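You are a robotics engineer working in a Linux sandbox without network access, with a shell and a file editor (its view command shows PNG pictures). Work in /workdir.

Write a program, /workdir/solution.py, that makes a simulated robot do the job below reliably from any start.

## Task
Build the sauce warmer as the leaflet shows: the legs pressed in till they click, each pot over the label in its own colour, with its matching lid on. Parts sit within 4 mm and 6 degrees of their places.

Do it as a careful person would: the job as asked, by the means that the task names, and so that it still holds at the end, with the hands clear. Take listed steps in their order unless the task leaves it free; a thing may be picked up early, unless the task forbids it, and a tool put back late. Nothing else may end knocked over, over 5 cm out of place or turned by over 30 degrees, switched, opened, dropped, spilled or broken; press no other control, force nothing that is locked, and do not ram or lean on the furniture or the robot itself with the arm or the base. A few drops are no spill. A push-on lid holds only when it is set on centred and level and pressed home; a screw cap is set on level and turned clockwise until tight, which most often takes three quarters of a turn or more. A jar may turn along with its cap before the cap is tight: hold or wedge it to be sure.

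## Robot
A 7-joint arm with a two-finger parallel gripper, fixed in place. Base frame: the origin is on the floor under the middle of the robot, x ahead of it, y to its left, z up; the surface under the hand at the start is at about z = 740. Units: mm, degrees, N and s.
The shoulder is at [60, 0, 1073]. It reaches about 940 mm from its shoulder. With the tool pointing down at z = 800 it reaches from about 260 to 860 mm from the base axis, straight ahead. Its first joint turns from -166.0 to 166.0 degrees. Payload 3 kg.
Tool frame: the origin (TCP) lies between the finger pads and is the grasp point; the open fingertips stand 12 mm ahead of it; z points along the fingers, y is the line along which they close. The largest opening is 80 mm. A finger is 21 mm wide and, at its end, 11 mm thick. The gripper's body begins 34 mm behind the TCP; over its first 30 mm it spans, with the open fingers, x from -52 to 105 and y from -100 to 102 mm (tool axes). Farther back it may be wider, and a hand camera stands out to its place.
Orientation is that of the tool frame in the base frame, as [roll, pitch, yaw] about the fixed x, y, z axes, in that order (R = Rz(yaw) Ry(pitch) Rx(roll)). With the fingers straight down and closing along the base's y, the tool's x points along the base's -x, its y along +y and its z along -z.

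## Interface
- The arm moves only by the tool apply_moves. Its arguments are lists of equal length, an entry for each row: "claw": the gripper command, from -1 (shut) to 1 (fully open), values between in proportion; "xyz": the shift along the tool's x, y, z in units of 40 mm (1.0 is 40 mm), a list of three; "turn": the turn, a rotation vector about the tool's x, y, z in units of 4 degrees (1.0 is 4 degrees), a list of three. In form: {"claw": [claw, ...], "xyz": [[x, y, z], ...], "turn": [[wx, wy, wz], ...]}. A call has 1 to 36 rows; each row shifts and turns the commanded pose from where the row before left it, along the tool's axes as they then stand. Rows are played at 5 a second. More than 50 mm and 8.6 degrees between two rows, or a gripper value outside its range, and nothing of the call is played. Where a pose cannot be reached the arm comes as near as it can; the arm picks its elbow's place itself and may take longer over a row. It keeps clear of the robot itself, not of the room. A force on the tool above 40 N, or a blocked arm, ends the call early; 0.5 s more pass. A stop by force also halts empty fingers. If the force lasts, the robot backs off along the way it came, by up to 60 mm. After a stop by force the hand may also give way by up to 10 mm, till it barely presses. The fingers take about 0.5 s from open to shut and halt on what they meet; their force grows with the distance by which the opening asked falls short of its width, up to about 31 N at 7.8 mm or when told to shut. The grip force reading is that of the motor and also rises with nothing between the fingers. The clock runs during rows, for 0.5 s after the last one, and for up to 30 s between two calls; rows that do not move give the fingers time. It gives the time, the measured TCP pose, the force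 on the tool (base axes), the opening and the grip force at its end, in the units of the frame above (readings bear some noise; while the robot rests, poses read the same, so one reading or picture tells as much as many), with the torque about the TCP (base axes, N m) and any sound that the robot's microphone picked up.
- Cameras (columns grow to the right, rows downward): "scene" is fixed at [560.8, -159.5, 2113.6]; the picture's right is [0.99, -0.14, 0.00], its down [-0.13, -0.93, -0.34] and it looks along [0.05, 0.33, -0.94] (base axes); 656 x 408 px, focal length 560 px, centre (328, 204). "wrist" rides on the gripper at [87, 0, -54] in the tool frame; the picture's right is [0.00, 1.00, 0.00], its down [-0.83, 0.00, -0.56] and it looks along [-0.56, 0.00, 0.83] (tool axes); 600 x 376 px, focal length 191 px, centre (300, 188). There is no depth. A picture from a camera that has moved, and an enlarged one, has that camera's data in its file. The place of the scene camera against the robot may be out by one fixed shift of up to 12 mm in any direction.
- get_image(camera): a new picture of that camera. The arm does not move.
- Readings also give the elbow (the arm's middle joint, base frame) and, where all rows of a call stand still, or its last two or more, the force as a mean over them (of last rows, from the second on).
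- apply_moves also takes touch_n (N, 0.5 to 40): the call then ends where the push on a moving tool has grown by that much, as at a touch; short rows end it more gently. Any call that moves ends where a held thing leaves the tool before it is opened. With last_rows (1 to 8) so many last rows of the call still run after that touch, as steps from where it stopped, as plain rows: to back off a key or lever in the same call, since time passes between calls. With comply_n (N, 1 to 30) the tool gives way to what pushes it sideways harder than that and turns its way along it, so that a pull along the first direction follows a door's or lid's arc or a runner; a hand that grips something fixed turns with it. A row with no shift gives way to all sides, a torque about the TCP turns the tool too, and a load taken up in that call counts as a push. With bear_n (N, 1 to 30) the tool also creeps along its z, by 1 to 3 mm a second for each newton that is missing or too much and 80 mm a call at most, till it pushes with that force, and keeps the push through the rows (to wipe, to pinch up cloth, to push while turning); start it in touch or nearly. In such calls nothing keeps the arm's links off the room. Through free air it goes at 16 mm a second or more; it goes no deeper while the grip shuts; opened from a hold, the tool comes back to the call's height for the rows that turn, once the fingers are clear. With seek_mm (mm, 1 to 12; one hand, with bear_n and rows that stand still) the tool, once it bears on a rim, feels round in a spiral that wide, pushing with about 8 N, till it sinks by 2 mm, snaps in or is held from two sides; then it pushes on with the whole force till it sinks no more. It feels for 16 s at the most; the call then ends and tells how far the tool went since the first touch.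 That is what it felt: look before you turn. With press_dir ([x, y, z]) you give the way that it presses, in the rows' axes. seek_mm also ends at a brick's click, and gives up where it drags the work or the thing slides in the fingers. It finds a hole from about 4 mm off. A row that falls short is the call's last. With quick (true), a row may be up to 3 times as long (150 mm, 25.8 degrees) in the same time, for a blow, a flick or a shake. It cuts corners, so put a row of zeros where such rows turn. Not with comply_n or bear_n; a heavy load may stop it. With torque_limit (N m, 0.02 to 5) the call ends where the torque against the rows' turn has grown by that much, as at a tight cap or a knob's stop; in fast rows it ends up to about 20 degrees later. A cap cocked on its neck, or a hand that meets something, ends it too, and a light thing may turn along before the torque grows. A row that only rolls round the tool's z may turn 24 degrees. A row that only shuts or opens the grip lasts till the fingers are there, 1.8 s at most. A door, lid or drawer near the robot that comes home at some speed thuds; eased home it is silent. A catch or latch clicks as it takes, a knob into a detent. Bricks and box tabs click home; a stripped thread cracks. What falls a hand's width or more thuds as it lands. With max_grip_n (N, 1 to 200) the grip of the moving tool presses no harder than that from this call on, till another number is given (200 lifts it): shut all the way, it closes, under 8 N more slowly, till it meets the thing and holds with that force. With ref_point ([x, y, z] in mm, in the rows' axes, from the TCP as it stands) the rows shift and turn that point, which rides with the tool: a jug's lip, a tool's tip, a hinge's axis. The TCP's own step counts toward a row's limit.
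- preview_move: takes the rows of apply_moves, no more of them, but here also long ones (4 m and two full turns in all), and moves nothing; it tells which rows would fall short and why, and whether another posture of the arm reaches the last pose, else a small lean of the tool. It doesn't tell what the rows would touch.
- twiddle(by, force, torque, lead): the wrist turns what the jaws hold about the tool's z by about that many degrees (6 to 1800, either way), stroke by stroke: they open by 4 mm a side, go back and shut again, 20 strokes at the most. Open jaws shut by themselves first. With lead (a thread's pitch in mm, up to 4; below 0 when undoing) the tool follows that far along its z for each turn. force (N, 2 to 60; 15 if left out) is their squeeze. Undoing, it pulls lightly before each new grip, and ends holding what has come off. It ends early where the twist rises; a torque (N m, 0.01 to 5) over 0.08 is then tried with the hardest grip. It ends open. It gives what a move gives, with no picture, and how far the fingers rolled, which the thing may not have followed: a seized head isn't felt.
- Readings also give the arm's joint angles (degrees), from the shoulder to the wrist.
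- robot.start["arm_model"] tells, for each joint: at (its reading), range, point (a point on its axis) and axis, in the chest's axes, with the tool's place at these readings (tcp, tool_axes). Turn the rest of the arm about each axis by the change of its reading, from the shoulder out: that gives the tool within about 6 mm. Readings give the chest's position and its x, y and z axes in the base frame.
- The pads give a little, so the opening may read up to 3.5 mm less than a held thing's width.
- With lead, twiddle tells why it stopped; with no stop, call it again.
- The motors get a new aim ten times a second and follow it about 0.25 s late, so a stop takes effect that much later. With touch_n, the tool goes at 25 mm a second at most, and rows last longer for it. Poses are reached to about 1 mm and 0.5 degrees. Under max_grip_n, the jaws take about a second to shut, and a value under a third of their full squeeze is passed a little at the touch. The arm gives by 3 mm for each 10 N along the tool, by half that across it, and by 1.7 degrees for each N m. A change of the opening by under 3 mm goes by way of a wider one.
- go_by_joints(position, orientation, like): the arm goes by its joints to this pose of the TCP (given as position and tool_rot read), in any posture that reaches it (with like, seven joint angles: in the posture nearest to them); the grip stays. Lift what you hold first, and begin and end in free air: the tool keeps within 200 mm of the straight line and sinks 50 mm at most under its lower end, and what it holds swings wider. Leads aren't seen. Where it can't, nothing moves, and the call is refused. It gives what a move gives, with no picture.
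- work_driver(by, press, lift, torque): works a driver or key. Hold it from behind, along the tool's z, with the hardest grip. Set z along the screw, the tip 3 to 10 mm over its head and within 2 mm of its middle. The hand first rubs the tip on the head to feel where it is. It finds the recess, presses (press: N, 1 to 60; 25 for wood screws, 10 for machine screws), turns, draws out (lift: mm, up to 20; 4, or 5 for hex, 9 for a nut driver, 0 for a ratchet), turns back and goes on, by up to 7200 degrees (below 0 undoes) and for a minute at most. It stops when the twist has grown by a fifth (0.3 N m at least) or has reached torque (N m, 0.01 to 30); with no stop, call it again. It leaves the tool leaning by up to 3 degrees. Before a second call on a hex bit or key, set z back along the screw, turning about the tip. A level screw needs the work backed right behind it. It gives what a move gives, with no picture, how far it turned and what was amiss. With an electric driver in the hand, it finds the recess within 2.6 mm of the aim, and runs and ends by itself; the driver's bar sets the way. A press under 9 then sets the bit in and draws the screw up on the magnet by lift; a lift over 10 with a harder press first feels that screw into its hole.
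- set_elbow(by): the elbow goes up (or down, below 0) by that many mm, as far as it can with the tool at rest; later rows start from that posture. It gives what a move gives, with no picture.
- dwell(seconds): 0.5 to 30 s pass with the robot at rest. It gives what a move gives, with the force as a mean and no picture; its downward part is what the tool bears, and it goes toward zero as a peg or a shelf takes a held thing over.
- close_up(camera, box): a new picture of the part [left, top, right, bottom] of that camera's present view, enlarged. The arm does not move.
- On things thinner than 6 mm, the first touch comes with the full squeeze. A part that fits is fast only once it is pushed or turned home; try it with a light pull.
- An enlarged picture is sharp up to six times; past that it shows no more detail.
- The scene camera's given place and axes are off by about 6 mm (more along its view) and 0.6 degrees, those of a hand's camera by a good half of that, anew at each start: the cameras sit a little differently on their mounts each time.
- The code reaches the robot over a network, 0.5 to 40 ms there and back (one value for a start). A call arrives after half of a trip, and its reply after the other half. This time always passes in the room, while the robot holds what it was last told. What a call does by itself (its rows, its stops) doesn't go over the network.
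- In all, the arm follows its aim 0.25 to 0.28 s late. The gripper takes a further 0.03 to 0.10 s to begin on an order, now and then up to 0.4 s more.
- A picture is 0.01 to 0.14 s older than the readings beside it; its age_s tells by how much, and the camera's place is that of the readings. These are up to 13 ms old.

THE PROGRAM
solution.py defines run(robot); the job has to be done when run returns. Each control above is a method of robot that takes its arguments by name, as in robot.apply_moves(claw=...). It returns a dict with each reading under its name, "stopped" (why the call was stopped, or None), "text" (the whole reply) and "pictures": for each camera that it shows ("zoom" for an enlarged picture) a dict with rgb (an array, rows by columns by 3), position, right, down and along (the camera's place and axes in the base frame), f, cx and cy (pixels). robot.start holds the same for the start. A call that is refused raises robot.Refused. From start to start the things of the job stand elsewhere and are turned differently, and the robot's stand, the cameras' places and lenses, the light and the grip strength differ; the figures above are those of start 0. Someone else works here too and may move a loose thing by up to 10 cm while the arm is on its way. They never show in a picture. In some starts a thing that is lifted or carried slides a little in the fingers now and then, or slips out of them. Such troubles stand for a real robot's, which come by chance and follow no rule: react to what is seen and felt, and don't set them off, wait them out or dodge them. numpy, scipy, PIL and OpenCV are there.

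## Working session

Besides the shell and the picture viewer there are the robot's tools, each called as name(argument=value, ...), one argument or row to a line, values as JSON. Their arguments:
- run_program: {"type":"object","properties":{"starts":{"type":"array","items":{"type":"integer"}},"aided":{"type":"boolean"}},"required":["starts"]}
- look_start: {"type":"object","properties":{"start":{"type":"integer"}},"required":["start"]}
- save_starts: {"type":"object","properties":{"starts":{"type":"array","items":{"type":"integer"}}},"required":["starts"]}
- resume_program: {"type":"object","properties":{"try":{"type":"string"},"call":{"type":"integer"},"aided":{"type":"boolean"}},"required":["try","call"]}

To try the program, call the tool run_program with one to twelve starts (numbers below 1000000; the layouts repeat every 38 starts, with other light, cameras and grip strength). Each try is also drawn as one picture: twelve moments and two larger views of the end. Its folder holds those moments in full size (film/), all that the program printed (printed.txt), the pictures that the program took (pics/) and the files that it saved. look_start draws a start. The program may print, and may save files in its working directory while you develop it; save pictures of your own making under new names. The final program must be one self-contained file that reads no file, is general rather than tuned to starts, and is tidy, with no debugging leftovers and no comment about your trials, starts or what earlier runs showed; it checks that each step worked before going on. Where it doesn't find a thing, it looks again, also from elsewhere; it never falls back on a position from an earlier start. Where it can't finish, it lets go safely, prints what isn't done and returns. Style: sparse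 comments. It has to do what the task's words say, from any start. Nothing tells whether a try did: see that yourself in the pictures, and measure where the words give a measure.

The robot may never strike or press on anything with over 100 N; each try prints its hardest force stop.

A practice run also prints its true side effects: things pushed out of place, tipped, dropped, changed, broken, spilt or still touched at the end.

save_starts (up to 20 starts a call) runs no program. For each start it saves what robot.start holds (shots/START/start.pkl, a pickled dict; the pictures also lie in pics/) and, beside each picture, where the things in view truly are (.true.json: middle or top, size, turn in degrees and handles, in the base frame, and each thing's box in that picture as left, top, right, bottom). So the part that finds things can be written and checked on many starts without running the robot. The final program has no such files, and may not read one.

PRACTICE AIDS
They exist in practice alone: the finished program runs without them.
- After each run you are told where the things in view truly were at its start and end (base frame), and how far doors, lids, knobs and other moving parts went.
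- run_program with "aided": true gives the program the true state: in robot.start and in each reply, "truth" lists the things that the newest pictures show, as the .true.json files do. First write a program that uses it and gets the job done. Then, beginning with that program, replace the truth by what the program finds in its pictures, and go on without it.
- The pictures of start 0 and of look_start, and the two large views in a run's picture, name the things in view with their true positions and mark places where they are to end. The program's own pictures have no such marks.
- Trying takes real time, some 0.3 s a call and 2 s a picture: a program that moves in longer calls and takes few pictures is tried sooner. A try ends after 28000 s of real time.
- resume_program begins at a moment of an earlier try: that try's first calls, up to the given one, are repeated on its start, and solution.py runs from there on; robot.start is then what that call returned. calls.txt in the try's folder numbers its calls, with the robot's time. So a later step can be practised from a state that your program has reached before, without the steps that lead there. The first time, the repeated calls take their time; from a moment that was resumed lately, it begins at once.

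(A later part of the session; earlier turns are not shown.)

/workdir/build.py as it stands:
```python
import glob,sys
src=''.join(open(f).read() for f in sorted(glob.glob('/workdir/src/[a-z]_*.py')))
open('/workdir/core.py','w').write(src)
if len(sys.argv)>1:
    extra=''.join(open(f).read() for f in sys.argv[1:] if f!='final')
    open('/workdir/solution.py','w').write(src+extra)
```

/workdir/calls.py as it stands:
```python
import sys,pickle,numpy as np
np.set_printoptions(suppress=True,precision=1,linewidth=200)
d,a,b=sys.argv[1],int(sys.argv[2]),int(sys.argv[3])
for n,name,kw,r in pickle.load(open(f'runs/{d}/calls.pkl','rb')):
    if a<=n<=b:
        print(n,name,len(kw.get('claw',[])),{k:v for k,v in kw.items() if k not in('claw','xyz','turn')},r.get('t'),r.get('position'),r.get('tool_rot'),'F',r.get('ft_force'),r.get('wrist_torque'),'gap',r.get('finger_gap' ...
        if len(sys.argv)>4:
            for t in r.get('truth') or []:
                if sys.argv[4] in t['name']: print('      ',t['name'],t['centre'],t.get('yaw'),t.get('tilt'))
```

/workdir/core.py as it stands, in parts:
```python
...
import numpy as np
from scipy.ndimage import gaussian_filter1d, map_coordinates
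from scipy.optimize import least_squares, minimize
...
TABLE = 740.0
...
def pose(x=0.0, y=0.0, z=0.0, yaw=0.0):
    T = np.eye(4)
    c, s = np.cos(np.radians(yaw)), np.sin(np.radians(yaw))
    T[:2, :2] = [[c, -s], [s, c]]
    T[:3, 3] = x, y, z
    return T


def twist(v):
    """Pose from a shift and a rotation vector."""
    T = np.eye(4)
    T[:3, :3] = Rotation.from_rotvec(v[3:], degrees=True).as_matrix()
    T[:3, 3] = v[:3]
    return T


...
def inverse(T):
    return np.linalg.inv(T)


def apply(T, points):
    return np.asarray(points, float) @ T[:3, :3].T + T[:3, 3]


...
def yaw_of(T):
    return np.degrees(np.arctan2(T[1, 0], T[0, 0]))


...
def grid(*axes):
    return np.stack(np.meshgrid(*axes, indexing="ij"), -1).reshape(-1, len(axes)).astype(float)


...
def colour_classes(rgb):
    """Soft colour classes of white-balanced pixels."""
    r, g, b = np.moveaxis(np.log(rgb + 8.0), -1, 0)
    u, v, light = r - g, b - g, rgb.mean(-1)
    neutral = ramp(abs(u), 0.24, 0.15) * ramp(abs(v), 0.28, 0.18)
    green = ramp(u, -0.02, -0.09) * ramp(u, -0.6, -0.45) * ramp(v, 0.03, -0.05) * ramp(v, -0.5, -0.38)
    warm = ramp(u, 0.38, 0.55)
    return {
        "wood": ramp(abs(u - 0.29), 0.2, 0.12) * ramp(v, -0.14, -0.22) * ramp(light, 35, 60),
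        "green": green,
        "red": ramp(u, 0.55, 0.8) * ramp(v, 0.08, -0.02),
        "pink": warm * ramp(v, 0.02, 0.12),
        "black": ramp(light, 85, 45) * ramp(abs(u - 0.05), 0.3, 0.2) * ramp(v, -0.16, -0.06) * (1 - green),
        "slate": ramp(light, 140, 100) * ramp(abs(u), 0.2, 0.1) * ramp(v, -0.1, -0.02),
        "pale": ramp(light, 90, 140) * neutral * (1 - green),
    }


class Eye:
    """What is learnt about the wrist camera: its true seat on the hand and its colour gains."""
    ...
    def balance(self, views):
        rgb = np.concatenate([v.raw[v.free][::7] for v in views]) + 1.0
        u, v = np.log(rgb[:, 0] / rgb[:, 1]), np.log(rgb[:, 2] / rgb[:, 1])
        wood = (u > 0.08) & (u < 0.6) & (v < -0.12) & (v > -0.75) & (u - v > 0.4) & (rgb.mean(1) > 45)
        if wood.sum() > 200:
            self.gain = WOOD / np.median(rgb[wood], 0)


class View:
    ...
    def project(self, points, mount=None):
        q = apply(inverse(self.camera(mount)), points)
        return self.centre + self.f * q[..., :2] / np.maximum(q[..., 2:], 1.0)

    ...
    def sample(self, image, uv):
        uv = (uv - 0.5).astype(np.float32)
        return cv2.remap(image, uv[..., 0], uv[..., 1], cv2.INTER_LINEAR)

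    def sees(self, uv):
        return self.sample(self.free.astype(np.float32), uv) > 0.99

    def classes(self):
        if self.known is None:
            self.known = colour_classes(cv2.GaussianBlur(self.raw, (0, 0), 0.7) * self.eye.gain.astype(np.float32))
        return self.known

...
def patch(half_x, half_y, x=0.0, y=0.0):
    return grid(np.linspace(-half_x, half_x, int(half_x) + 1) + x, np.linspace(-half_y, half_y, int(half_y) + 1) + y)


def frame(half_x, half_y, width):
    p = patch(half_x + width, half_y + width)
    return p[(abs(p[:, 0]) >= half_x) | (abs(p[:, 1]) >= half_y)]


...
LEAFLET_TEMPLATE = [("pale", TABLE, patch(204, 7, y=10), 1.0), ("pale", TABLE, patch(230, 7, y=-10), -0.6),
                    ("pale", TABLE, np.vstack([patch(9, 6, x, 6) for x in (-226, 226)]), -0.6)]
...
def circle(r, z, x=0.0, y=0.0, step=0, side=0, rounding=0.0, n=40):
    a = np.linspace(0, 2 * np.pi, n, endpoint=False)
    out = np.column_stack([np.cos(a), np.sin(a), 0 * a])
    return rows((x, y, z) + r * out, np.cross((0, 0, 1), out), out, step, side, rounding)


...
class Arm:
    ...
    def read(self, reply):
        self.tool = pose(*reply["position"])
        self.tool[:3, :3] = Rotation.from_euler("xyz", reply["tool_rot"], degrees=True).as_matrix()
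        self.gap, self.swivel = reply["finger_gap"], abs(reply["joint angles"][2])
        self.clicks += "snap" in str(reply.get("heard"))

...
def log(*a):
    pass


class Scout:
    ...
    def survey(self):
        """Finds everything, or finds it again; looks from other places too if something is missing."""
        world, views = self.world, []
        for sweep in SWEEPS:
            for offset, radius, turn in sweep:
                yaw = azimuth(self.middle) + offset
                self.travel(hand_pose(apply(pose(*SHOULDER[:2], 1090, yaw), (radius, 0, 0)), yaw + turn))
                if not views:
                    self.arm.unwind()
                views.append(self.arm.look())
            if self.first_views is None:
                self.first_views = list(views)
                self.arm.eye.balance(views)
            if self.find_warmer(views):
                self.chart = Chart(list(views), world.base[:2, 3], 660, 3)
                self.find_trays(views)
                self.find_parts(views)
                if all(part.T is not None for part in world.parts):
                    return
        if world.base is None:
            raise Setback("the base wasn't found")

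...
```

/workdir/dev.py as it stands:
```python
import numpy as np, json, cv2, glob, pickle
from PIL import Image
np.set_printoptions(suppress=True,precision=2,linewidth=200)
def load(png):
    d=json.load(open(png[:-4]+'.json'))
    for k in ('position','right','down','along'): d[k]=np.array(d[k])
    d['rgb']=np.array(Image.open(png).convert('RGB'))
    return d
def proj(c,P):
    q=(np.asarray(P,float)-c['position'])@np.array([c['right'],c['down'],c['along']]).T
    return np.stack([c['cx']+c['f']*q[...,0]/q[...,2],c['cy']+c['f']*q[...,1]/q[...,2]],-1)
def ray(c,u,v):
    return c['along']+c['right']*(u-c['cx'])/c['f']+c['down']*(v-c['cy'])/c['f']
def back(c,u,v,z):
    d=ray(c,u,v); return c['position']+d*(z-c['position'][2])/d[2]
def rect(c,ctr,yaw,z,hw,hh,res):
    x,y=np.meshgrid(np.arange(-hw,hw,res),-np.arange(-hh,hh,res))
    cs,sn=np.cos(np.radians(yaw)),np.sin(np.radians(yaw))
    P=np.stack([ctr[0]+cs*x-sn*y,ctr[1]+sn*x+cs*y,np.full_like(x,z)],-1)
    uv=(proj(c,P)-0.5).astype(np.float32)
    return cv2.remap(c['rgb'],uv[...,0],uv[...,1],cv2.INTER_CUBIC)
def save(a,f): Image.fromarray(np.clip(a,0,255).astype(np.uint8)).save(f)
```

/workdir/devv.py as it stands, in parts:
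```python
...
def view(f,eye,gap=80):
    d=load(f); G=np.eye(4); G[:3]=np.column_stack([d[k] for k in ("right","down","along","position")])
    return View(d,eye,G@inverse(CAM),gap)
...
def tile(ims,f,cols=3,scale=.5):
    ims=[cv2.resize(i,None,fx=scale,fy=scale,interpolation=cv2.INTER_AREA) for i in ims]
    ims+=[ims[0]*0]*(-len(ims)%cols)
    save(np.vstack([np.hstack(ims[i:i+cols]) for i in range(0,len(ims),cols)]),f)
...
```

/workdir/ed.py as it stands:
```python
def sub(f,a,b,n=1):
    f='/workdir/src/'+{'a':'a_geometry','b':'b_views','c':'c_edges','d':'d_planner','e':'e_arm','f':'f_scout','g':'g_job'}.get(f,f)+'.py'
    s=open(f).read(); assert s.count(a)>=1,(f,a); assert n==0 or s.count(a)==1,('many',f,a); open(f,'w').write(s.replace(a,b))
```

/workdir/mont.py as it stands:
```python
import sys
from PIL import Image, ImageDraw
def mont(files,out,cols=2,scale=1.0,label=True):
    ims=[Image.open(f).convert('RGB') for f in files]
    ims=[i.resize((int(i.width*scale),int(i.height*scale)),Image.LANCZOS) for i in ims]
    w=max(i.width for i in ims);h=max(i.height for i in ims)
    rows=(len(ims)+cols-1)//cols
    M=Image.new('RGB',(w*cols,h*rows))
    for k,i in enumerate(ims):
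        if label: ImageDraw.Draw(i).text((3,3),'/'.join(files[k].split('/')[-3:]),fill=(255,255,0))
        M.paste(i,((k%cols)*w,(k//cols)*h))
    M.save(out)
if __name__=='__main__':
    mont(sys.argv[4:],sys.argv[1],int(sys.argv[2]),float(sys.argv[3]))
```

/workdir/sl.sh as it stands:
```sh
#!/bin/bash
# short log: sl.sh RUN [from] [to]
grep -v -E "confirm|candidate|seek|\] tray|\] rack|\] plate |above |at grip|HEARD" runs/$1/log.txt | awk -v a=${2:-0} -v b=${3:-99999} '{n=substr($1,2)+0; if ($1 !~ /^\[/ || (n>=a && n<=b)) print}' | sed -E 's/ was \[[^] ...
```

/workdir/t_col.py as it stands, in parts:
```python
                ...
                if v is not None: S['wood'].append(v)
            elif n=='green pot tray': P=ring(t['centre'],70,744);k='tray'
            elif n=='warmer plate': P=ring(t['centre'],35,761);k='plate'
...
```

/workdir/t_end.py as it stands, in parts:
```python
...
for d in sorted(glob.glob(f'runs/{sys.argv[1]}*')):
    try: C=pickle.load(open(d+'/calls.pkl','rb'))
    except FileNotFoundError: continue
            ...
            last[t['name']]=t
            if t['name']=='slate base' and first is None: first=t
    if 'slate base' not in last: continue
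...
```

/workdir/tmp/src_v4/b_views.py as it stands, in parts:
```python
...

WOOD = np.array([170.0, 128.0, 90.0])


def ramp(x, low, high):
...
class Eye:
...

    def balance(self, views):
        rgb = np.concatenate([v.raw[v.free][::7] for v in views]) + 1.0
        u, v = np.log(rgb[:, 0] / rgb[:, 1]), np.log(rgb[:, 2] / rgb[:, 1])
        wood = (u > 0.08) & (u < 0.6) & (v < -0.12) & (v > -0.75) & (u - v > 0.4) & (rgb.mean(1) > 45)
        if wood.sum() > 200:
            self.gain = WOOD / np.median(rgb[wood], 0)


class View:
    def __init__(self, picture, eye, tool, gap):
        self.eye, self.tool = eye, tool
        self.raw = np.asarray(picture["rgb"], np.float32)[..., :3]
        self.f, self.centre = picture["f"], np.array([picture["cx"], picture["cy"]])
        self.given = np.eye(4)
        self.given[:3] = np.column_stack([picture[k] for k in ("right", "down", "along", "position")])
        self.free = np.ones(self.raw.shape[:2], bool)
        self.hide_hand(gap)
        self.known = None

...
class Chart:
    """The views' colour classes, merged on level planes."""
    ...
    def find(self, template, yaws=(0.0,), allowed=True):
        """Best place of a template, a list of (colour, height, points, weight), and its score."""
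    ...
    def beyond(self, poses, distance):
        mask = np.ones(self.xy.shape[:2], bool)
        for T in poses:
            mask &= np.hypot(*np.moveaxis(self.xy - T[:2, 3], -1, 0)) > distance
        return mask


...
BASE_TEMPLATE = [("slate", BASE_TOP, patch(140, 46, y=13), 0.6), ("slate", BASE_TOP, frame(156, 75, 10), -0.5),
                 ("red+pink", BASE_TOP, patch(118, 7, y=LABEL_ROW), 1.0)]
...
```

View /workdir/tmp/h.png

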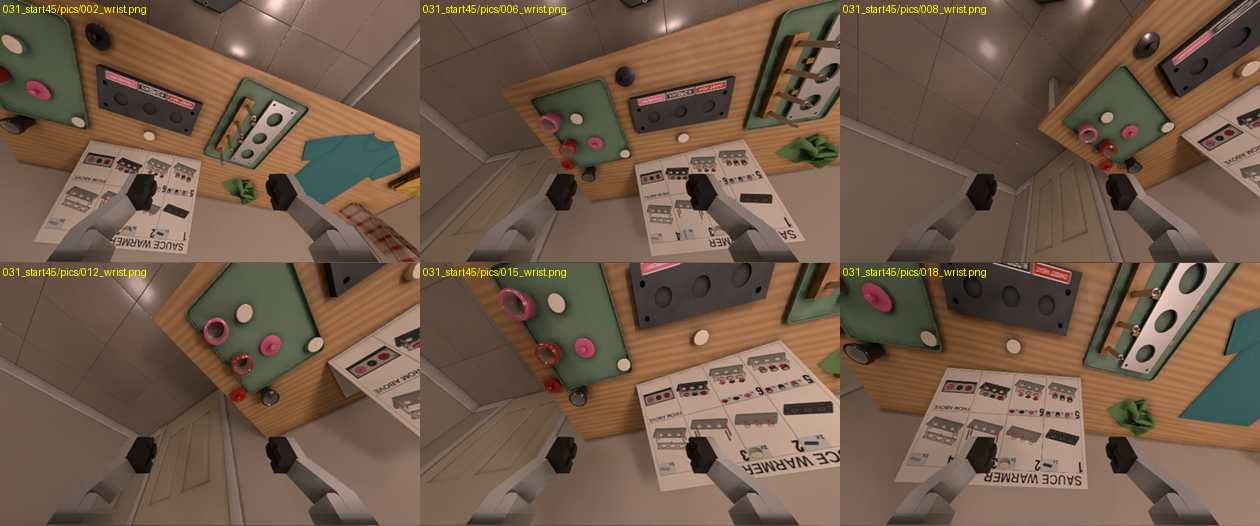

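```bash
cd /workdir && cat > t_wb.py <<'E'
from devv import *
np.set_printoptions(suppress=True,precision=2,linewidth=200)
def sweep(d):
    eye=Eye(); F=[f for f in sorted(glob.glob(d+'/pics/*_wrist.png')) if '/000_' not in f][:6]
    return [view(f,eye) for f in F]
if __name__=='__main__':
  ims=[]
  for d in ('runs/031_start45','runs/031_start47'):
    V=sweep(d); eye=V[0].eye; eye.balance(V); print(d,eye.gain)
    v=V[1]; c=v.classes()
    ims+=[np.clip(v.raw*eye.gain,0,255).astype(np.uint8),(np.dstack([c['wood'],c['green'],c['slate']])*255).astype(np.uint8),(np.dstack([c['red'],c['pale'],c['pink']])*255).astype(np.uint8)]
  tile(ims,'tmp/h.png',3,.7)
E
python3 t_wb.py; ls -d runs/*/ | wc -l; ls -d runs/011* | wc -l; ls runs/011_start1/pics 2>/dev/null | head -3; ls shots | wc -l; for d in runs/0*/; do n=$(ls $d/pics 2>/dev/null | wc -l); [ $n -gt 12 ] && echo -n "$(basename $d) "; done
```

```text
runs/031_start45 [1.56 1.6  1.45]
runs/031_start47 [1.65 1.44 1.38]
90
12
38
026_start39 026_start40 026_start41 026_start43 026_start44 026_start46 028_start38 028_start39 028_start40 028_start41 028_start43 028_start44 028_start46 028_start48 029_start100 029_start107 029_start37 029_start40 029_start42 029_start58 029_start59 029_start96 031_start40 031_start42 031_start45 031_start47 031_start50 031_start51 031_start52 031_start53 031_start54 031_start56 
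```

View /workdir/tmp/h.png

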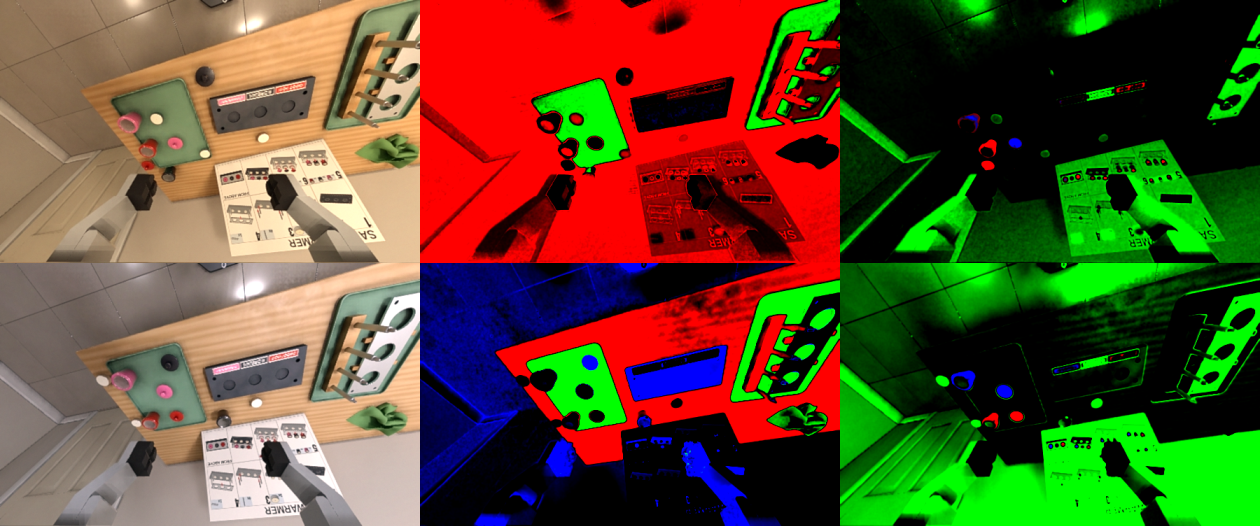

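```bash
cd /workdir && cat > t_wb2.py <<'E'
from t_wb import *
def truth(d):
    C=pickle.load(open(d+'/calls.pkl','rb')); T={}
    for n,_,_,r in C[:25]:
        for t in r.get('truth') or []: T.setdefault(t['name'],t)
    return T
def colour(V,P):
    out=[]
    for v in V:
        uv=v.project(P)[None]; s=v.sees(uv); out.append(v.sample(v.raw,uv)[s])
    return np.median(np.concatenate(out),0)
def uvl(c): return np.log((c[0]+1)/(c[1]+1)),np.log((c[2]+1)/(c[1]+1)),np.log(c.mean())
def known(d,V):
    T=truth(d); b=T['slate base']; B=pose(*b['centre'][:2],762,b['yaw']); out={}
    P=lambda p,z=0:np.column_stack([p,np.full(len(p),z)])
    out['wood']=colour(V,apply(B,P(frame(170,90,20),-22))); out['slate']=colour(V,apply(B,P(patch(135,40,y=15))))
    t=T.get('green pot tray') or T['green leg tray']; out['green']=colour(V,apply(pose(*t['centre'][:2],744,t['yaw']),P(patch(100,100))))
    t=T.get('warmer leaflet'); 
    if t: out['paper']=colour(V,apply(pose(*t['centre'],t['yaw'])@twist([0,0,0,63.2,0,0]),P(patch(190,110))))
    return out
if __name__=='__main__':
  for d in sorted(glob.glob('runs/02[689]*')+glob.glob('runs/031*')):
    V=sweep(d)
    if len(V)<6: continue
    K=known(d,V); eye=V[0].eye; eye.balance(V); w=np.array(uvl(K['wood']))
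    print(d[5:].ljust(13),'raw wood',w,'balanced',np.round(K['wood']*eye.gain),' '.join(f'{k}{np.array(uvl(K[k]))-w}' for k in K if k!='wood'))
E
python3 t_wb2.py
```

```text
026_start39   raw wood [ 0.18 -0.26  4.48] balanced [179. 136.  97.] slate[-0.26  0.42 -0.68] green[-0.48  0.13 -0.24] paper[-0.2   0.29  0.37]
026_start40   raw wood [ 0.21 -0.27  4.47] balanced [169. 127.  89.] slate[-0.27  0.42 -0.64] green[-0.49  0.16 -0.21] paper[-0.2   0.29  0.37]
026_start41   raw wood [ 0.23 -0.24  4.6 ] balanced [171. 128.  92.] slate[-0.26  0.38 -0.64] green[-0.42  0.12 -0.32] paper[-0.21  0.26  0.35]
026_start43   raw wood [ 0.34 -0.33  4.64] balanced [174. 131.  94.] slate[-0.23  0.37 -0.6 ] green[-0.42  0.14 -0.1 ] paper[-0.19  0.26  0.3 ]
026_start44   raw wood [ 0.28 -0.29  4.83] balanced [181. 137.  97.] slate[-0.21  0.34 -0.61] green[-0.4   0.12 -0.26] paper[-0.18  0.24  0.21]
026_start46   raw wood [ 0.28 -0.28  4.69] balanced [169. 128.  90.] slate[-0.24  0.41 -0.7 ] green[-0.45  0.13 -0.2 ] paper[-0.19  0.28  0.33]
028_start38   raw wood [ 0.17 -0.28  4.7 ] balanced [171. 130.  95.] slate[-0.24  0.37 -0.63] green[-0.45  0.1  -0.3 ] paper[-0.17  0.26  0.32]
028_start39   raw wood [ 0.18 -0.27  4.49] balanced [176. 135.  97.] slate[-0.26  0.43 -0.69] green[-0.48  0.14 -0.23] paper[-0.2   0.29  0.38]
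028_start40   raw wood [ 0.21 -0.27  4.47] balanced [172. 129.  91.] slate[-0.26  0.42 -0.64] green[-0.48  0.16 -0.21] paper[-0.2   0.29  0.35]
028_start41   raw wood [ 0.23 -0.25  4.62] balanced [171. 127.  91.] slate[-0.27  0.39 -0.64] green[-0.42  0.13 -0.32] paper[-0.21  0.27  0.39]
028_start43   raw wood [ 0.34 -0.34  4.63] balanced [175. 132.  94.] slate[-0.22  0.37 -0.64] green[-0.41  0.13 -0.13] paper[-0.19  0.26  0.3 ]
028_start44   raw wood [ 0.28 -0.29  4.78] balanced [181. 136.  97.] slate[-0.22  0.35 -0.61] green[-0.4   0.13 -0.26] paper[-0.18  0.24  0.23]
028_start46   raw wood [ 0.28 -0.28  4.68] balanced [168. 127.  89.] slate[-0.24  0.41 -0.71] green[-0.44  0.13 -0.22] paper[-0.19  0.28  0.32]
028_start48   raw wood [ 0.2  -0.29  4.82] balanced [173. 131.  93.] slate[-0.24  0.36 -0.65] green[-0.42  0.14 -0.19] paper[-0.18  0.26  0.27]
029_start100  raw wood [ 0.24 -0.31  4.69] balanced [173. 130.  91.] slate[-0.23  0.39 -0.63] green[-0.39  0.16 -0.29] paper[-0.19  0.28  0.32]
029_start107  raw wood [ 0.15 -0.22  4.77] balanced [202. 157. 116.] slate[-0.26  0.39 -0.61] green[-0.44  0.15 -0.27] paper[-0.18  0.26  0.38]
029_start37   raw wood [ 0.23 -0.26  4.8 ] balanced [168. 126.  90.] slate[-0.24  0.38 -0.59] green[-0.39  0.15 -0.31] paper[-0.19  0.27  0.29]
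029_start40   raw wood [ 0.21 -0.27  4.48] balanced [172. 129.  91.] slate[-0.26  0.42 -0.65] green[-0.48  0.16 -0.21] paper[-0.2   0.29  0.35]
029_start42   raw wood [ 0.26 -0.34  4.85] balanced [174. 132.  93.] slate[-0.22  0.37 -0.58] green[-0.41  0.13 -0.24] paper[-0.19  0.28  0.3 ]
029_start58   raw wood [ 0.19 -0.27  4.54] balanced [178. 134.  96.] slate[-0.26  0.41 -0.7 ] green[-0.49  0.13 -0.25] paper[-0.19  0.28  0.38]
029_start59   raw wood [ 0.3  -0.36  4.54] balanced [163. 122.  86.] slate[-0.24  0.41 -0.69] green[-0.49  0.13 -0.19] paper[-0.2   0.3   0.35]
029_start96   raw wood [ 0.23 -0.25  4.64] balanced [170. 128.  92.] slate[-0.24  0.4  -0.68] green[-0.48  0.12 -0.23] paper[-0.19  0.27  0.33]
031_start40   raw wood [ 0.21 -0.27  4.47] balanced [173. 130.  91.] slate[-0.27  0.43 -0.64] green[-0.49  0.16 -0.2 ] paper[-0.2   0.29  0.35]
031_start42   raw wood [ 0.26 -0.33  4.85] balanced [176. 133.  95.] slate[-0.22  0.36 -0.57] green[-0.4   0.12 -0.23] paper[-0.18  0.27  0.28]
031_start45   raw wood [ 0.37 -0.42  4.61] balanced [220. 155.  92.] slate[-0.23  0.4  -0.67] green[-0.39  0.18 -0.27] paper[-0.2   0.31  0.35]
031_start47   raw wood [ 0.12 -0.25  4.65] balanced [201. 156. 117.] slate[-0.25  0.38 -0.56] green[-0.4   0.15 -0.22] paper[-0.18  0.28  0.34]
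031_start50   raw wood [ 0.25 -0.27  4.46] balanced [170. 128.  90.] slate[-0.26  0.41 -0.61] green[-0.45  0.12 -0.27] paper[-0.2   0.28  0.51]
031_start51   raw wood [ 0.15 -0.25  4.69] balanced [195. 150. 110.] slate[-0.26  0.39 -0.63] green[-0.44  0.15 -0.25] paper[-0.19  0.27  0.3 ]
031_start52   raw wood [ 0.14 -0.22  4.59] balanced [204. 158. 120.] slate[-0.26  0.37 -0.57] green[-0.42  0.14 -0.22] paper[-0.19  0.25  0.36]
031_start53   raw wood [ 0.22 -0.33  4.62] balanced [171. 129.  92.] slate[-0.24  0.38 -0.68] green[-0.44  0.15 -0.26] paper[-0.19  0.27  0.3 ]
031_start54   raw wood [ 0.24 -0.36  4.38] balanced [169. 127.  88.] slate[-0.26  0.43 -0.7 ] green[-0.47  0.16 -0.23] paper[-0.2   0.32  0.38]
031_start56   raw wood [ 0.18 -0.25  4.68] balanced [178. 135.  97.] slate[-0.25  0.39 -0.67] green[-0.42  0.14 -0.29] paper[-0.19  0.26  0.3 ]
```

```bash
cd /workdir && python3 - <<'E'
from ed import sub
s=open('src/b_views.py').read()
a=s.index('    def balance(self, views):'); b=s.index('class View:')
s=s[:a]+'''    def balance(self, views, middle):
        """Sets the gains by the wood: the hue that has the other large surfaces at their known steps from it."""
        points = middle + grid(*[np.arange(-400, 400, 6)] * 2, (0,))[None]
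        rgb = np.concatenate([v.sample(v.raw, v.project(points))[v.sees(v.project(points))] for v in views]) + 1.0
        hues = np.log(rgb[:, ::2] / rgb[:, 1:2])
        counts = gaussian_filter(np.histogram2d(*hues.T, bins=151, range=[(-1.51, 1.51)] * 2)[0], 2)
        casts = grid(np.arange(-0.2, 0.8, 0.02), np.arange(-0.9, 0.2, 0.02))
        votes = sum(np.log(map_coordinates(counts, (casts + step + 1.5).T / 0.02, order=1) + 0.1) for step in HUE_STEPS)
        wood = np.linalg.norm(hues - casts[votes.argmax()], axis=1) < 0.1
        if wood.any():
            self.gain = WOOD / np.median(rgb[wood], 0)


'''+s[b:]
open('src/b_views.py','w').write(s)
sub('b','''WOOD = np.array([170.0, 128.0, 90.0])
''','''WOOD = np.array([170.0, 128.0, 90.0])
HUE_STEPS = ((0, 0), (-0.25, 0.39), (-0.44, 0.14), (-0.19, 0.27))   # log red and blue over green: wood, slate, tray, paper
''')
sub('a','import gaussian_filter1d,','import gaussian_filter, gaussian_filter1d,')
sub('f','self.arm.eye.balance(views)','self.arm.eye.balance(views, self.middle)')
E
python3 build.py devlog.py; python3 - <<'E'
from t_wb2 import *
def middle(d):
    s=json.load(open(d+'/pics/000_scene.json')); p,a=np.array(s['position']),np.array(s['along']); return p+a*(TABLE-p[2])/a[2]
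for d in sorted(glob.glob('runs/029*')+glob.glob('runs/031*')+glob.glob('runs/028*')):
    V=sweep(d); K=known(d,V); eye=V[0].eye; eye.balance(V,middle(d)); 
    ch=Chart(V,middle(d),640,5); B,s=ch.find(BASE_TEMPLATE,np.arange(0,360,8)); B2,s2=ch.find(BASE_TEMPLATE,np.arange(0,360,8),ch.beyond([B],150)); b=truth(d)['slate base']
    print(d[5:].ljust(13),np.round(K['wood']*eye.gain),np.round(K['slate']*eye.gain),'base %.2f off %.0f rival %.2f'%(s,np.hypot(*(B[:2,3]-b['centre'][:2])),s2),flush=True)
E
```

```text
028_start38   [178. 137. 100.] [73. 71. 75.] base 0.86 off 2 rival 0.41
028_start39   [174. 132.  94.] [64. 63. 69.] base 0.80 off 2 rival 0.41
028_start40   [178. 134.  95.] [69. 68. 74.] base 0.76 off 6 rival 0.45
028_start41   [182. 136.  99.] [71. 70. 76.] base 0.80 off 1 rival 0.47
028_start43   [175. 133.  96.] [73. 69. 73.] base 0.82 off 2 rival 0.55
028_start44   [185. 140. 101.] [80. 75. 77.] base 0.77 off 6 rival 0.45
028_start46   [175. 133.  95.] [66. 64. 68.] base 0.81 off 4 rival 0.49
028_start48   [178. 134.  96.] [72. 69. 71.] base 0.77 off 5 rival 0.41
029_start100  [183. 138.  99.] [74. 71. 76.] base 0.81 off 4 rival 0.51
029_start107  [178. 135.  96.] [72. 70. 74.] base 0.85 off 4 rival 0.53
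029_start37   [168. 126.  89.] [72. 68. 70.] base 0.75 off 4 rival 0.38
029_start40   [178. 134.  95.] [69. 68. 74.] base 0.76 off 6 rival 0.45
029_start42   [182. 139. 100.] [80. 76. 79.] base 0.82 off 4 rival 0.82
029_start58   [177. 134.  95.] [65. 64. 69.] base 0.81 off 6 rival 0.37
029_start59   [166. 125.  89.] [64. 61. 65.] base 0.83 off 4 rival 0.39
029_start96   [175. 133.  95.] [67. 65. 70.] base 0.74 off 2 rival 0.37
031_start40   [178. 134.  95.] [69. 68. 74.] base 0.76 off 6 rival 0.45
031_start42   [181. 138. 100.] [80. 76. 80.] base 0.81 off 4 rival 0.81
031_start45   [179. 135.  96.] [73. 69. 73.] base 0.78 off 3 rival 0.46
031_start47   [176. 134.  96.] [75. 74. 78.] base 0.78 off 3 rival 0.47
031_start50   [169. 128.  91.] [69. 67. 73.] base 0.88 off 6 rival 0.43
031_start51   [179. 136.  98.] [71. 70. 74.] base 0.76 off 4 rival 0.40
031_start52   [175. 132.  96.] [74. 73. 76.] base 0.78 off 1 rival 0.78
031_start53   [181. 138. 100.] [71. 69. 73.] base 0.70 off 4 rival 0.45
031_start54   [175. 132.  93.] [65. 64. 70.] base 0.92 off 2 rival 0.45
031_start56   [173. 131.  94.] [67. 65. 69.] base 0.73 off 4 rival 0.51
```

```bash
cd /workdir && ./sl.sh 031_start51 127 175 | head -20; python3 calls.py 031_start51 82 84 "" >/dev/null; python3 - <<'E'
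import pickle
C={c[0]:c for c in pickle.load(open('runs/031_start51/calls.pkl','rb'))}
for n in (83,108):
    r=C[n][3]; print({k:v for k,v in r.items() if k!='truth'})
print([(t['name'],t['centre'],t['size']) for t in C[83][3]['truth']])
E
ls runs/031_start51/pics | grep png | tr '\n' ' ' | cut -c300-900; python3 mont.py tmp/h.png 2 1 runs/031_start51/pics/080_zoom.png runs/031_start51/pics/104_zoom.png
```

```text
[127 184s] warmer 0.86 [-0.18 0.09] -0.03
[127 184s] legs [0.77 0.8 0.75 0.8 0.74 0.8 0.71 0.8 ]
[127 184s] suspect tealight 0.57 [ 96.71 526.79] 742.00
[134 196s] hunt tealight 0.32 [ 94.63 513.61 758.77] 106.81 -133.79
[134 196s] suspect tealight 0.50 [612.98 225.82] 742.00
[142 211s] hunt tealight 0.61 [609.08 225.12 752.33] 5.84 -157.38
[142 211s] suspect tealight 0.42 [362.97 44.96] 762.00
[149 224s] hunt tealight 0.33 [354.82 38.73 756.16] 80.39 -45.15
[149 224s] grip tealight 1.75 tilt 1.25 [ 496.18 -102.73] 52
[152 231s] pin tealight 0.70 [610.03 224.98 744.37] [ 0.19 -0.45] -0.11
[156 235s] pin tealight 0.60 [609.32 225.69 744.33] [-0.71 0.71] -0.11
[162 243s] hold tealight 0.63 [ 0.99 0.45 -0.91] [ 0. -1.68 -0. ]
[163 243s] warmer 0.96 [-0.43 -0.71] 0.07
[165 246s] set tealight True [-0.44 -0.03 1.71] False
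[167 249s] TRUTH tealight [530.0, 394.0, 764.0] yaw 133.00 tilt 0 tcp [529.8 393. 847.1]
[168 249s] pin tealight 0.48 [529.77 393.42 756. ] [-0.46 -1. ] 142.71
[168 249s] grip leg 0.01 tilt -0.00 [411.82 -0.03] 28
[170 253s] pin leg 0.82 [180.19 482.19 748. ] [ 1.1 -1.24] 46.19
{'stopped': "stopped in row 10: the force on the tool changed by as much as was asked; the commanded pose now lies on the row's line, as far along as the tool got", 't': 119.1, 'position': [608.7, 225.2, 768.5], 'tool_rot': [179.8, 0.3, 150.0], 'ft_force': [-1.1, -0.8, -0.5], 'wrist_torque': [0.01, 0.01, -0.01], 'finger_gap': 51.7, 'grip_force': 0.0, 'joint angles': [36.6, 37.6, -13.4, 115.7, 17.1, 28.2, 40.8], 'elbow': [279.0, 138.5, 1275.5], "joints allow a turn about the tool's z of": [100.0, -300.0], 'chest position': [-0.0, -0.0, 1073.1], 'chest axes': [[1.0, 0.0, 0.0], [0.0, 1.0, 0.0], [0.0, 0.0, 1.0]], 'stopped in row 10': "the force on the tool changed by as much as was asked; the commanded pose now lies on the row's line, as far along as the tool got"}
{'stopped': "stopped in row 10: the force on the tool changed by as much as was asked; the commanded pose now lies on the row's line, as far along as the tool got", 't': 157.4, 'position': [608.7, 225.1, 769.5], 'tool_rot': [179.9, 0.2, 124.9], 'ft_force': [-0.5, 0.6, 0.1], 'wrist_torque': [-0.04, 0.0, -0.02], 'finger_gap': 51.7, 'grip_force': 0.0, 'joint angles': [32.7, 36.9, -9.7, 115.9, 12.1, 28.0, 69.3], 'elbow': [281.3, 126.7, 1277.6], "joints allow a turn about the tool's z of": [80.0, -320.0], 'chest position': [-0.0, -0.0, 1073.1], 'chest axes': [[1.0, 0.0, 0.0], [0.0, 1.0, 0.0], [0.0, 0.0, 1.0]], 'stopped in row 10': "the force on the tool changed by as much as was asked; the commanded pose now lies on the row's line, as far along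 as the tool got"}
[('slate base', [452.0, 417.0, 751.0], [290.0, 127.0, 22.0]), ('warmer plate', [164.0, 623.0, 758.0], [270.0, 90.0, 5.0]), ('tealight', [610.0, 225.0, 752.0], [37.0, 37.0, 16.0]), ('red sauce pot', [664.0, 47.0, 769.0], [58.0, 58.0, 50.0]), ('red pot lid', [853.0, 122.0, 755.0], [53.0, 53.0, 30.0]), ('tealight', [378.0, 456.0, 764.0], [37.0, 37.0, 16.0]), ('black sauce pot', [676.0, 290.0, 769.0], [58.0, 58.0, 50.0]), ('black pot lid', [540.0, 89.0, 759.0], [53.0, 53.0, 30.0]), ('tealight', [454.0, 426.0, 764.0], [37.0, 37.0, 16.0]), ('pink sauce pot', [815.0, 259.0, 765.0], [58.0, 58.0, 50.0]), ('pink pot lid', [636.0, 148.0, 759.0], [53.0, 53.0, 30.0]), ('warmer leg', [181.0, 482.0, 800.0], [12.0, 12.0, 104.0]), ('warmer leg', [222.0, 525.0, 800.0], [12.0, 12.0, 104.0]), ('warmer leg', [264.0, 568.0, 800.0], [12.0, 12.0, 104.0]), ('warmer leg', [305.0, 611.0, 800.0], [12.0, 12.0, 104.0]), ('green pot tray', [643.0, 141.0, 747.0], [240.0, 320.0, 14.0])]
zoom.png 081_zoom.png 087_zoom.png 088_wrist.png 096_zoom.png 098_zoom.png 109_wrist.png 112_wrist.png 115_wrist.png 119_wrist.png 121_wrist.png 123_wrist.png 127_zoom.png 139_wrist.png 141_wrist.png 143_wrist.png 147_wrist.png 150_wrist.png 153_wrist.png 156_zoom.png 158_zoom.png 161_zoom.png 165_zoom.png 168_zoom.png 170_zoom.png 173_zoom.png 175_zoom.png 178_zoom.png 182_zoom.png 186_zoom.png 192_zoom.png 194_wrist.png 199_zoom.png 201_zoom.png 210_zoom.png 211_wrist.png 218_zoom.png 221_zoom.png 229_zoom.png 230_wrist.png 237_zoom.png 240_zoom.png 248_zoom.png 249_wrist.png 256_zoom.png 260Traceback (most recent call last):
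  File "/workdir/mont.py", line 14, in <module>
    mont(sys.argv[4:],sys.argv[1],int(sys.argv[2]),float(sys.argv[3]))
    ~~~~^^^^^^^^^^^^^^^^^^^^^^^^^^^^^^^^^^^^^^^^^^^^^^^^^^^^^^^^^^^^^^
  File "/workdir/mont.py", line 4, in mont
    ims=[Image.open(f).convert('RGB') for f in files]
         ~~~~~~~~~~^^^
    fp = builtins.open(filename, "rb")
FileNotFoundError: [Errno 2] No such file or directory: 'runs/031_start51/pics/080_zoom.png'
```

View /workdir/tmp/h.png

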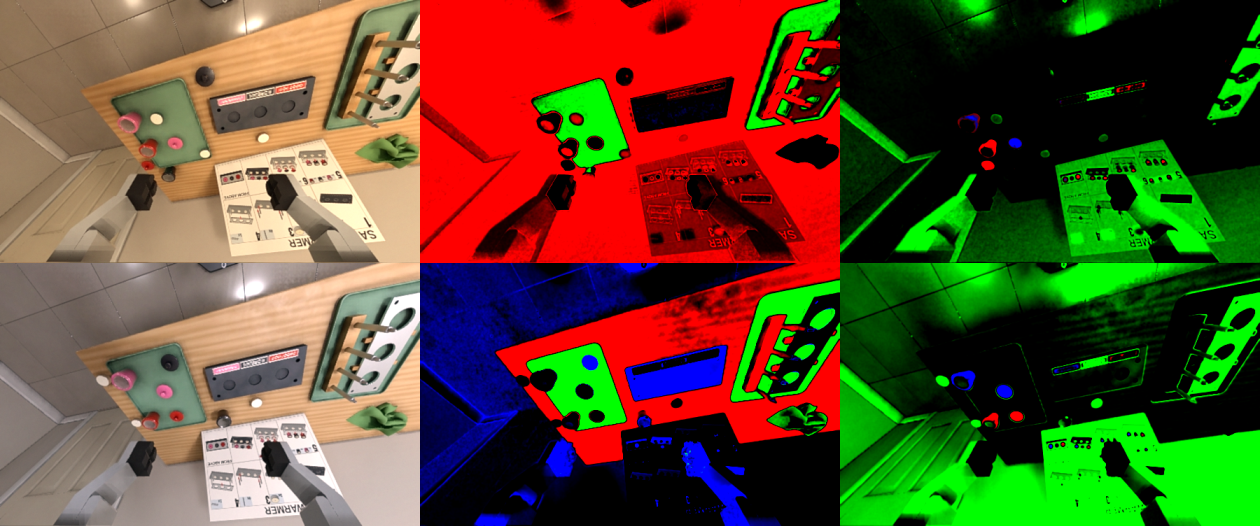

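```bash
cd /workdir && python3 - <<'E'
import pickle
C={c[0]:c for c in pickle.load(open('runs/031_start51/calls.pkl','rb'))}
for n in (2,79,81,82,83,84,86,103,107,108,109,152,155,158):
    r=C[n][3]; print(n,r.get('position'),r.get('tool_rot'),[(t['name'][:9],t['centre'],t['yaw'],t['tilt']) for t in r['truth'] if t['name'] in('black sauce pot',) or t['name']=='tealight' and t['centre'][0]>600])
E
python3 mont.py tmp/h.png 2 1 runs/031_start51/pics/127_zoom.png runs/031_start51/pics/161_zoom.png
```

```text
2 None None [('tealight', [610.0, 225.0, 752.0], 115.0, 0), ('black sau', [675.0, 289.0, 769.0], -17.0, 0)]
79 [609.4, 226.5, 834.6] [-180.0, -0.2, 150.4] [('tealight', [610.0, 225.0, 752.0], 115.0, 0), ('black sau', [675.0, 289.0, 769.0], -17.0, 0)]
81 [609.1, 225.9, 809.2] [-180.0, -0.2, 150.5] [('tealight', [610.0, 225.0, 752.0], 115.0, 0), ('black sau', [675.0, 289.0, 769.0], -17.0, 0)]
82 [608.9, 225.3, 810.5] [179.9, 0.3, 150.0] [('tealight', [610.0, 225.0, 752.0], 115.0, 0), ('black sau', [675.0, 289.0, 769.0], -17.0, 0)]
83 [608.7, 225.2, 768.5] [179.8, 0.3, 150.0] [('tealight', [610.0, 225.0, 752.0], 115.0, 0), ('black sau', [676.0, 290.0, 769.0], -16.0, 0)]
84 [608.7, 225.1, 768.8] [179.9, 0.3, 150.0] [('tealight', [610.0, 225.0, 752.0], 115.0, 0), ('black sau', [676.0, 290.0, 769.0], -16.0, 0)]
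86 [609.5, 225.4, 950.0] [179.9, 0.3, 150.0] [('tealight', [610.0, 225.0, 752.0], 115.0, 0), ('black sau', [676.0, 290.0, 769.0], -16.0, 0)]
103 [610.7, 225.7, 834.4] [-179.7, -0.2, 124.8] [('tealight', [610.0, 225.0, 752.0], 115.0, 0), ('black sau', [676.0, 290.0, 769.0], -16.0, 0)]
107 [608.8, 226.2, 809.9] [-179.8, -0.1, 124.9] [('tealight', [610.0, 225.0, 752.0], 115.0, 0), ('black sau', [676.0, 290.0, 769.0], -16.0, 0)]
108 [608.7, 225.1, 769.5] [179.9, 0.2, 124.9] [('tealight', [610.0, 225.0, 752.0], 115.0, 0), ('black sau', [677.0, 290.0, 769.0], -16.0, 0)]
109 [608.6, 225.1, 769.5] [-180.0, 0.2, 124.9] [('tealight', [610.0, 225.0, 752.0], 115.0, 0), ('black sau', [677.0, 290.0, 769.0], -16.0, 0)]
152 None None [('tealight', [610.0, 225.0, 752.0], 115.0, 0), ('black sau', [677.0, 290.0, 769.0], -16.0, 0)]
155 [607.7, 223.9, 764.0] [-174.3, -1.5, -55.2] [('tealight', [610.0, 225.0, 752.0], 115.0, 0), ('black sau', [677.0, 290.0, 769.0], -16.0, 0)]
158 [608.0, 223.3, 799.1] [-174.3, -1.5, -55.1] [('tealight', [609.0, 224.0, 787.0], 115.0, 0), ('black sau', [677.0, 290.0, 769.0], -16.0, 0)]
```

View /workdir/tmp/h.png

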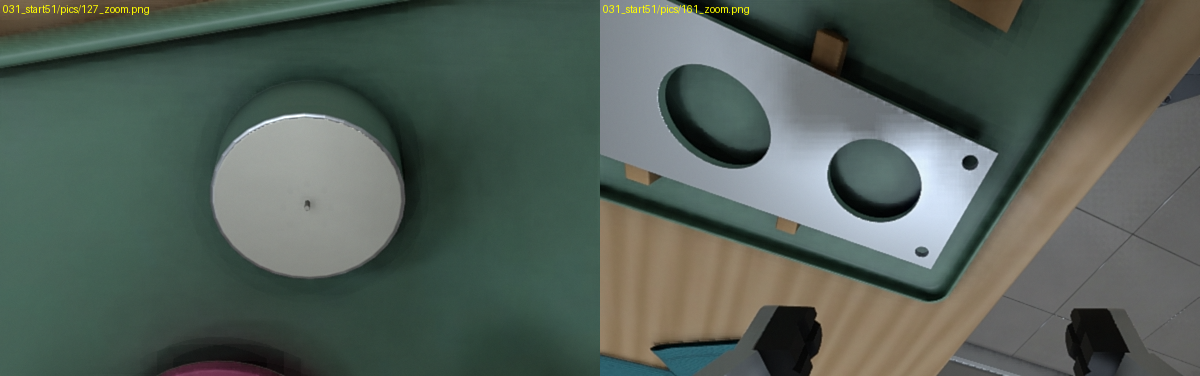

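```bash
cd /workdir && cat > t_free.py <<'E'
import sys,glob,pickle,numpy as np
from core import *
np.set_printoptions(suppress=True,precision=1,linewidth=200)
rows_=[]
for d in sorted(glob.glob('runs/0[23]*')):
    try: C=pickle.load(open(d+'/calls.pkl','rb'))
    except Exception: continue
    for n,name,kw,r in C:
        if 'position' not in r or not r.get('truth') or 'touch_n' not in kw: continue
        T=pose(*r['position']); T[:3,:3]=Rotation.from_euler('xyz',r['tool_rot'],degrees=True).as_matrix()
        for t in r['truth']:
            if 'sauce pot' in t['name'] and t['tilt']<3 and np.hypot(*(np.array(t['centre'])-T[:3,3])[:2])>40:
                P=apply(inverse(T),circle(29,0,n=90)[:,:3]+np.array(t['centre'])+(0,0,25))
                m=(abs(P[:,0])<28)&(abs(P[:,1])<100)&(P[:,2]<-12)
                if m.any():
                    q=P[m][np.argmin(abs(P[m][:,1]))]; rows_.append((q[2],d[5:],n,q,r['finger_gap'],'STOP' if r['stopped'] else '',r['position'][2]))
for r in sorted(rows_,key=lambda r:r[0])[:28]: print(*r[1:])
E
python3 t_free.py
```

```text
020_start91 46 [-27.2 -69.2 -30.3] 51.9  763.3
031_start53 52 [-27.2 -71.2 -29.7] 52.5  764.7
020_start83 47 [-28.  -47.5 -29.5] 52.5  764.4
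029_start42 64 [-26.9 -71.2 -29.2] 52.0  764.7
031_start50 73 [ 27.6  80.7 -29.1] 52.1  760.9
029_start40 29 [-27.7 -41.4 -29. ] 51.7  761.0
031_start40 35 [-27.9 -38.9 -28.5] 52.1  761.5
027_start40 29 [-27.7 -39.  -28.3] 51.7  761.8
031_start42 72 [-26.6 -71.8 -28.3] 51.9  765.4
026_start40 81 [-27.9 -40.4 -28.1] 51.4  761.7
026_start46 80 [-27.9  98.  -25.5] 51.6  764.2
031_start53 71 [ 27.1 -45.  -25.3] 52.7  765.4
031_start51 83 [-26.   60.9 -25.2] 51.7 STOP 768.5
031_start51 108 [ 13.5  64.2 -24.4] 51.7 STOP 769.5
020_start91 64 [ 27.1 -45.2 -23.9] 52.6  766.5
031_start51 155 [-13.3 -68.3 -23.7] 51.6  764.0
027_start43 72 [-25.9 -78.1 -13.9] 36.8 STOP 776.2
027_start43 55 [-22.3 -84.9 -13.4] 36.5 STOP 776.7
031_start56 91 [ 18.6  70.3 -12.9] 34.5  771.9
029_start37 220 [-25.  -64.7 -12.7] 56.3 STOP 862.0
```

```bash
cd /workdir && sed -e 's/m=(abs(P\[:,0\])<28)&(abs(P\[:,1\])<100)&(P\[:,2\]<-12)/m=(abs(P[:,0])<40)\&(abs(P[:,1])<100)\&(P[:,2]<-22)/; s/np.argmin(abs(P\[m\]\[:,1\]))/np.argmin(abs(P[m][:,0]))/; s/rows_.append((q\[2\]/rows_.append((abs(q[0])/; s/\[:28\]/[:22]/' t_free.py > t_free2.py && python3 t_free2.py
```

```text
031_start56 91 [  0.   97.2 -30.9] 34.5  771.9
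031_start51 108 [ -0.   67.9 -24.4] 51.7 STOP 769.5
031_start51 83 [  0.   77.1 -25.2] 51.7 STOP 768.5
031_start51 155 [  0.2 -72.  -23. ] 51.6  764.0
031_start53 71 [  9.1 -71.9 -28. ] 52.7  765.4
020_start91 64 [  9.1 -72.1 -26.5] 52.6  766.5
031_start42 72 [-12.1 -96.9 -28.2] 51.9  765.4
029_start42 64 [-12.4 -96.3 -29.2] 52.0  764.7
020_start91 46 [-18.4 -89.1 -30.2] 51.9  763.3
031_start53 52 [-19.9 -89.6 -29.8] 52.5  764.7
026_start46 80 [-26.5  99.5 -25.5] 51.6  764.2
031_start50 73 [ 26.8  86.7 -29. ] 52.1  760.9
027_start40 29 [-26.9 -45.  -28.4] 51.7  761.8
031_start40 35 [-27.  -44.9 -28.5] 52.1  761.5
020_start83 47 [-27.3 -53.6 -29.5] 52.5  764.4
029_start40 29 [-27.3 -45.5 -29. ] 51.7  761.0
026_start40 81 [-27.5 -44.4 -28.1] 51.4  761.7
020_start84 49 [-32.9  98.8 -25.7] 52.0  764.4
026_start40 69 [ 36.8  60.3 -23. ] 33.8  767.5
```

```bash
cd /workdir && head -12 runs/031_start52/log.txt | cut -c1-150; grep -h "leaflet" runs/031_*/log.txt runs/029_*/log.txt | grep base | sort | uniq | cut -c1-60 | head -30 | awk '{printf "%s/%s ", $4,$6}'; python3 - <<'E'
from t_wb2 import *
def middle(d):
    s=json.load(open(d+'/pics/000_scene.json')); p,a=np.array(s['position']),np.array(s['along']); return p+a*(TABLE-p[2])/a[2]
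print()
for d in sorted(glob.glob('runs/029*')+glob.glob('runs/031*')+glob.glob('runs/028*')):
    V=sweep(d); eye=V[0].eye; eye.balance(V,middle(d)); 
    ch=Chart(V,middle(d),640,5); L,s=ch.find(LEAFLET_TEMPLATE,np.arange(0,360,4)); t=truth(d)['warmer leaflet']; G=pose(*t['centre'][:2],0,t['yaw'])@pose(0,-96.5)
    R,s2=ch.find(LEAFLET_TEMPLATE,np.arange(0,360,4),ch.beyond([G],120))
    print(d[5:].ljust(13),'leaflet %.2f'%s,(inverse(G)@L)[:2,3],'%.1f'%yaw_of(inverse(G)@L),'rival %.2f'%s2,(inverse(G)@R)[:2,3],flush=True)
E
```

```text
[14 18s] base 0.75 leaflet 0.90
[28 40s] calibrated 0.97 [-0.82  0.24 -0.66  0.18 -0.22  0.38] [382.29 326.56 762.  ] -44.97
[28 40s] ('red', 'black', 'pink')
[28 40s] tray 0.90 [155.51 531.81] 139.39
[28 40s] tray 0.90 [607.72 106.71] 135.12
[28 40s] plate 0.93
[28 40s] confirm plate 0.89 [127.61 555.94 756.  ] [-1.24  0.73]
[28 40s] rack 0.78 0.60 [  -0.26 -108.65]
[28 40s]    candidate tealight 0.93 0.98 [376.14 136.18 740.  ]
[28 40s]    candidate tealight 0.86 0.97 [443.97  12.48 740.  ]
[28 40s]    candidate tealight 0.86 1.00 [396.16 457.98 740.  ]
[28 40s] seek tealight 0.91 [376.14 136.18 740.  ]
0.75/0.91 0.77/0.88 0.81/0.91 0.82/0.94 0.75/0.90 0.82/0.91 0.85/0.90 0.83/0.91 0.44/0.59 0.73/0.94 0.88/0.87 0.75/0.90 0.71/0.90 0.75/0.93 0.77/0.88 0.44/0.58 0.74/0.86 0.82/0.94 0.92/0.91 0.44/0.59 0.44/0.59 0.44/0.59 0.43/0.59 0.43/0.59 0.44/0.58 0.43/0.59 0.44/0.59 0.44/0.59 0.43/0.59 0.44/0.60 
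028_start38   leaflet 0.93 [2.27 1.63] -0.6 rival 0.77 [-13.68 562.69]
028_start39   leaflet 0.92 [-2.55  2.54] -0.2 rival 0.72 [-28.09 640.37]
028_start40   leaflet 0.87 [5.45 0.71] -0.0 rival 0.76 [-24.95 511.61]
028_start41   leaflet 0.92 [-2.53  3.16] 0.1 rival 0.66 [ 330.34 -868.15]
028_start43   leaflet 0.89 [-3.76  3.83] 0.8 rival 0.82 [-408.19 -601.1 ]
028_start44   leaflet 0.81 [-1.88  2.04] 0.7 rival 0.73 [-372.12 -636.9 ]
028_start46   leaflet 0.90 [-0.86  1.42] -0.3 rival 0.83 [-362.35 -598.9 ]
028_start48   leaflet 0.93 [-362.62 -538.59] 26.5 rival 0.93 [-362.62 -538.59]
029_start100  leaflet 0.91 [-3.29  7.85] 0.4 rival 0.70 [ 54.29 487.67]
029_start107  leaflet 0.91 [-5.53  3.94] 0.7 rival 0.69 [-368.72 -612.73]
029_start37   leaflet 0.91 [5.82 1.21] 0.2 rival 0.88 [-563.42 -510.11]
029_start40   leaflet 0.88 [5.28 0.83] -0.0 rival 0.76 [-24.89 511.55]
029_start42   leaflet 0.94 [-4.27  6.  ] -0.1 rival 0.78 [-355.35 -540.72]
029_start58   leaflet 0.91 [-9.21  4.23] 0.4 rival 0.73 [-420.08 -567.14]
029_start59   leaflet 0.91 [-1.13  8.14] 0.1 rival 0.81 [-510.71 -641.66]
029_start96   leaflet 0.90 [-3.77  5.36] 0.3 rival 0.78 [ 17.11 496.49]
031_start40   leaflet 0.88 [5.46 0.7 ] 0.0 rival 0.76 [-27.85 508.73]
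031_start42   leaflet 0.94 [-4.07  6.29] -0.2 rival 0.78 [-355.35 -540.74]
031_start45   leaflet 0.84 [-3.73  2.86] 0.7 rival 0.71 [346.13 522.14]
031_start47   leaflet 0.85 [0.08 7.92] 0.1 rival 0.78 [-16.66 519.46]
031_start50   leaflet 0.87 [ 1.36 -0.24] 0.5 rival 0.86 [ 332.35 -756.96]
031_start51   leaflet 0.94 [ 0.98 -3.53] -0.1 rival 0.68 [-342.77 -427.39]
031_start52   leaflet 0.92 [-247.92 -502.11] 23.0 rival 0.92 [-247.92 -502.11]
031_start53   leaflet 0.91 [-1.8   0.91] -0.2 rival 0.77 [ -5.05 492.13]
031_start54   leaflet 0.91 [-3.62  2.04] 0.7 rival 0.70 [ 348.21 -698.56]
031_start56   leaflet 0.94 [-0.87  3.31] 0.5 rival 0.71 [-511.39 -508.33]
```

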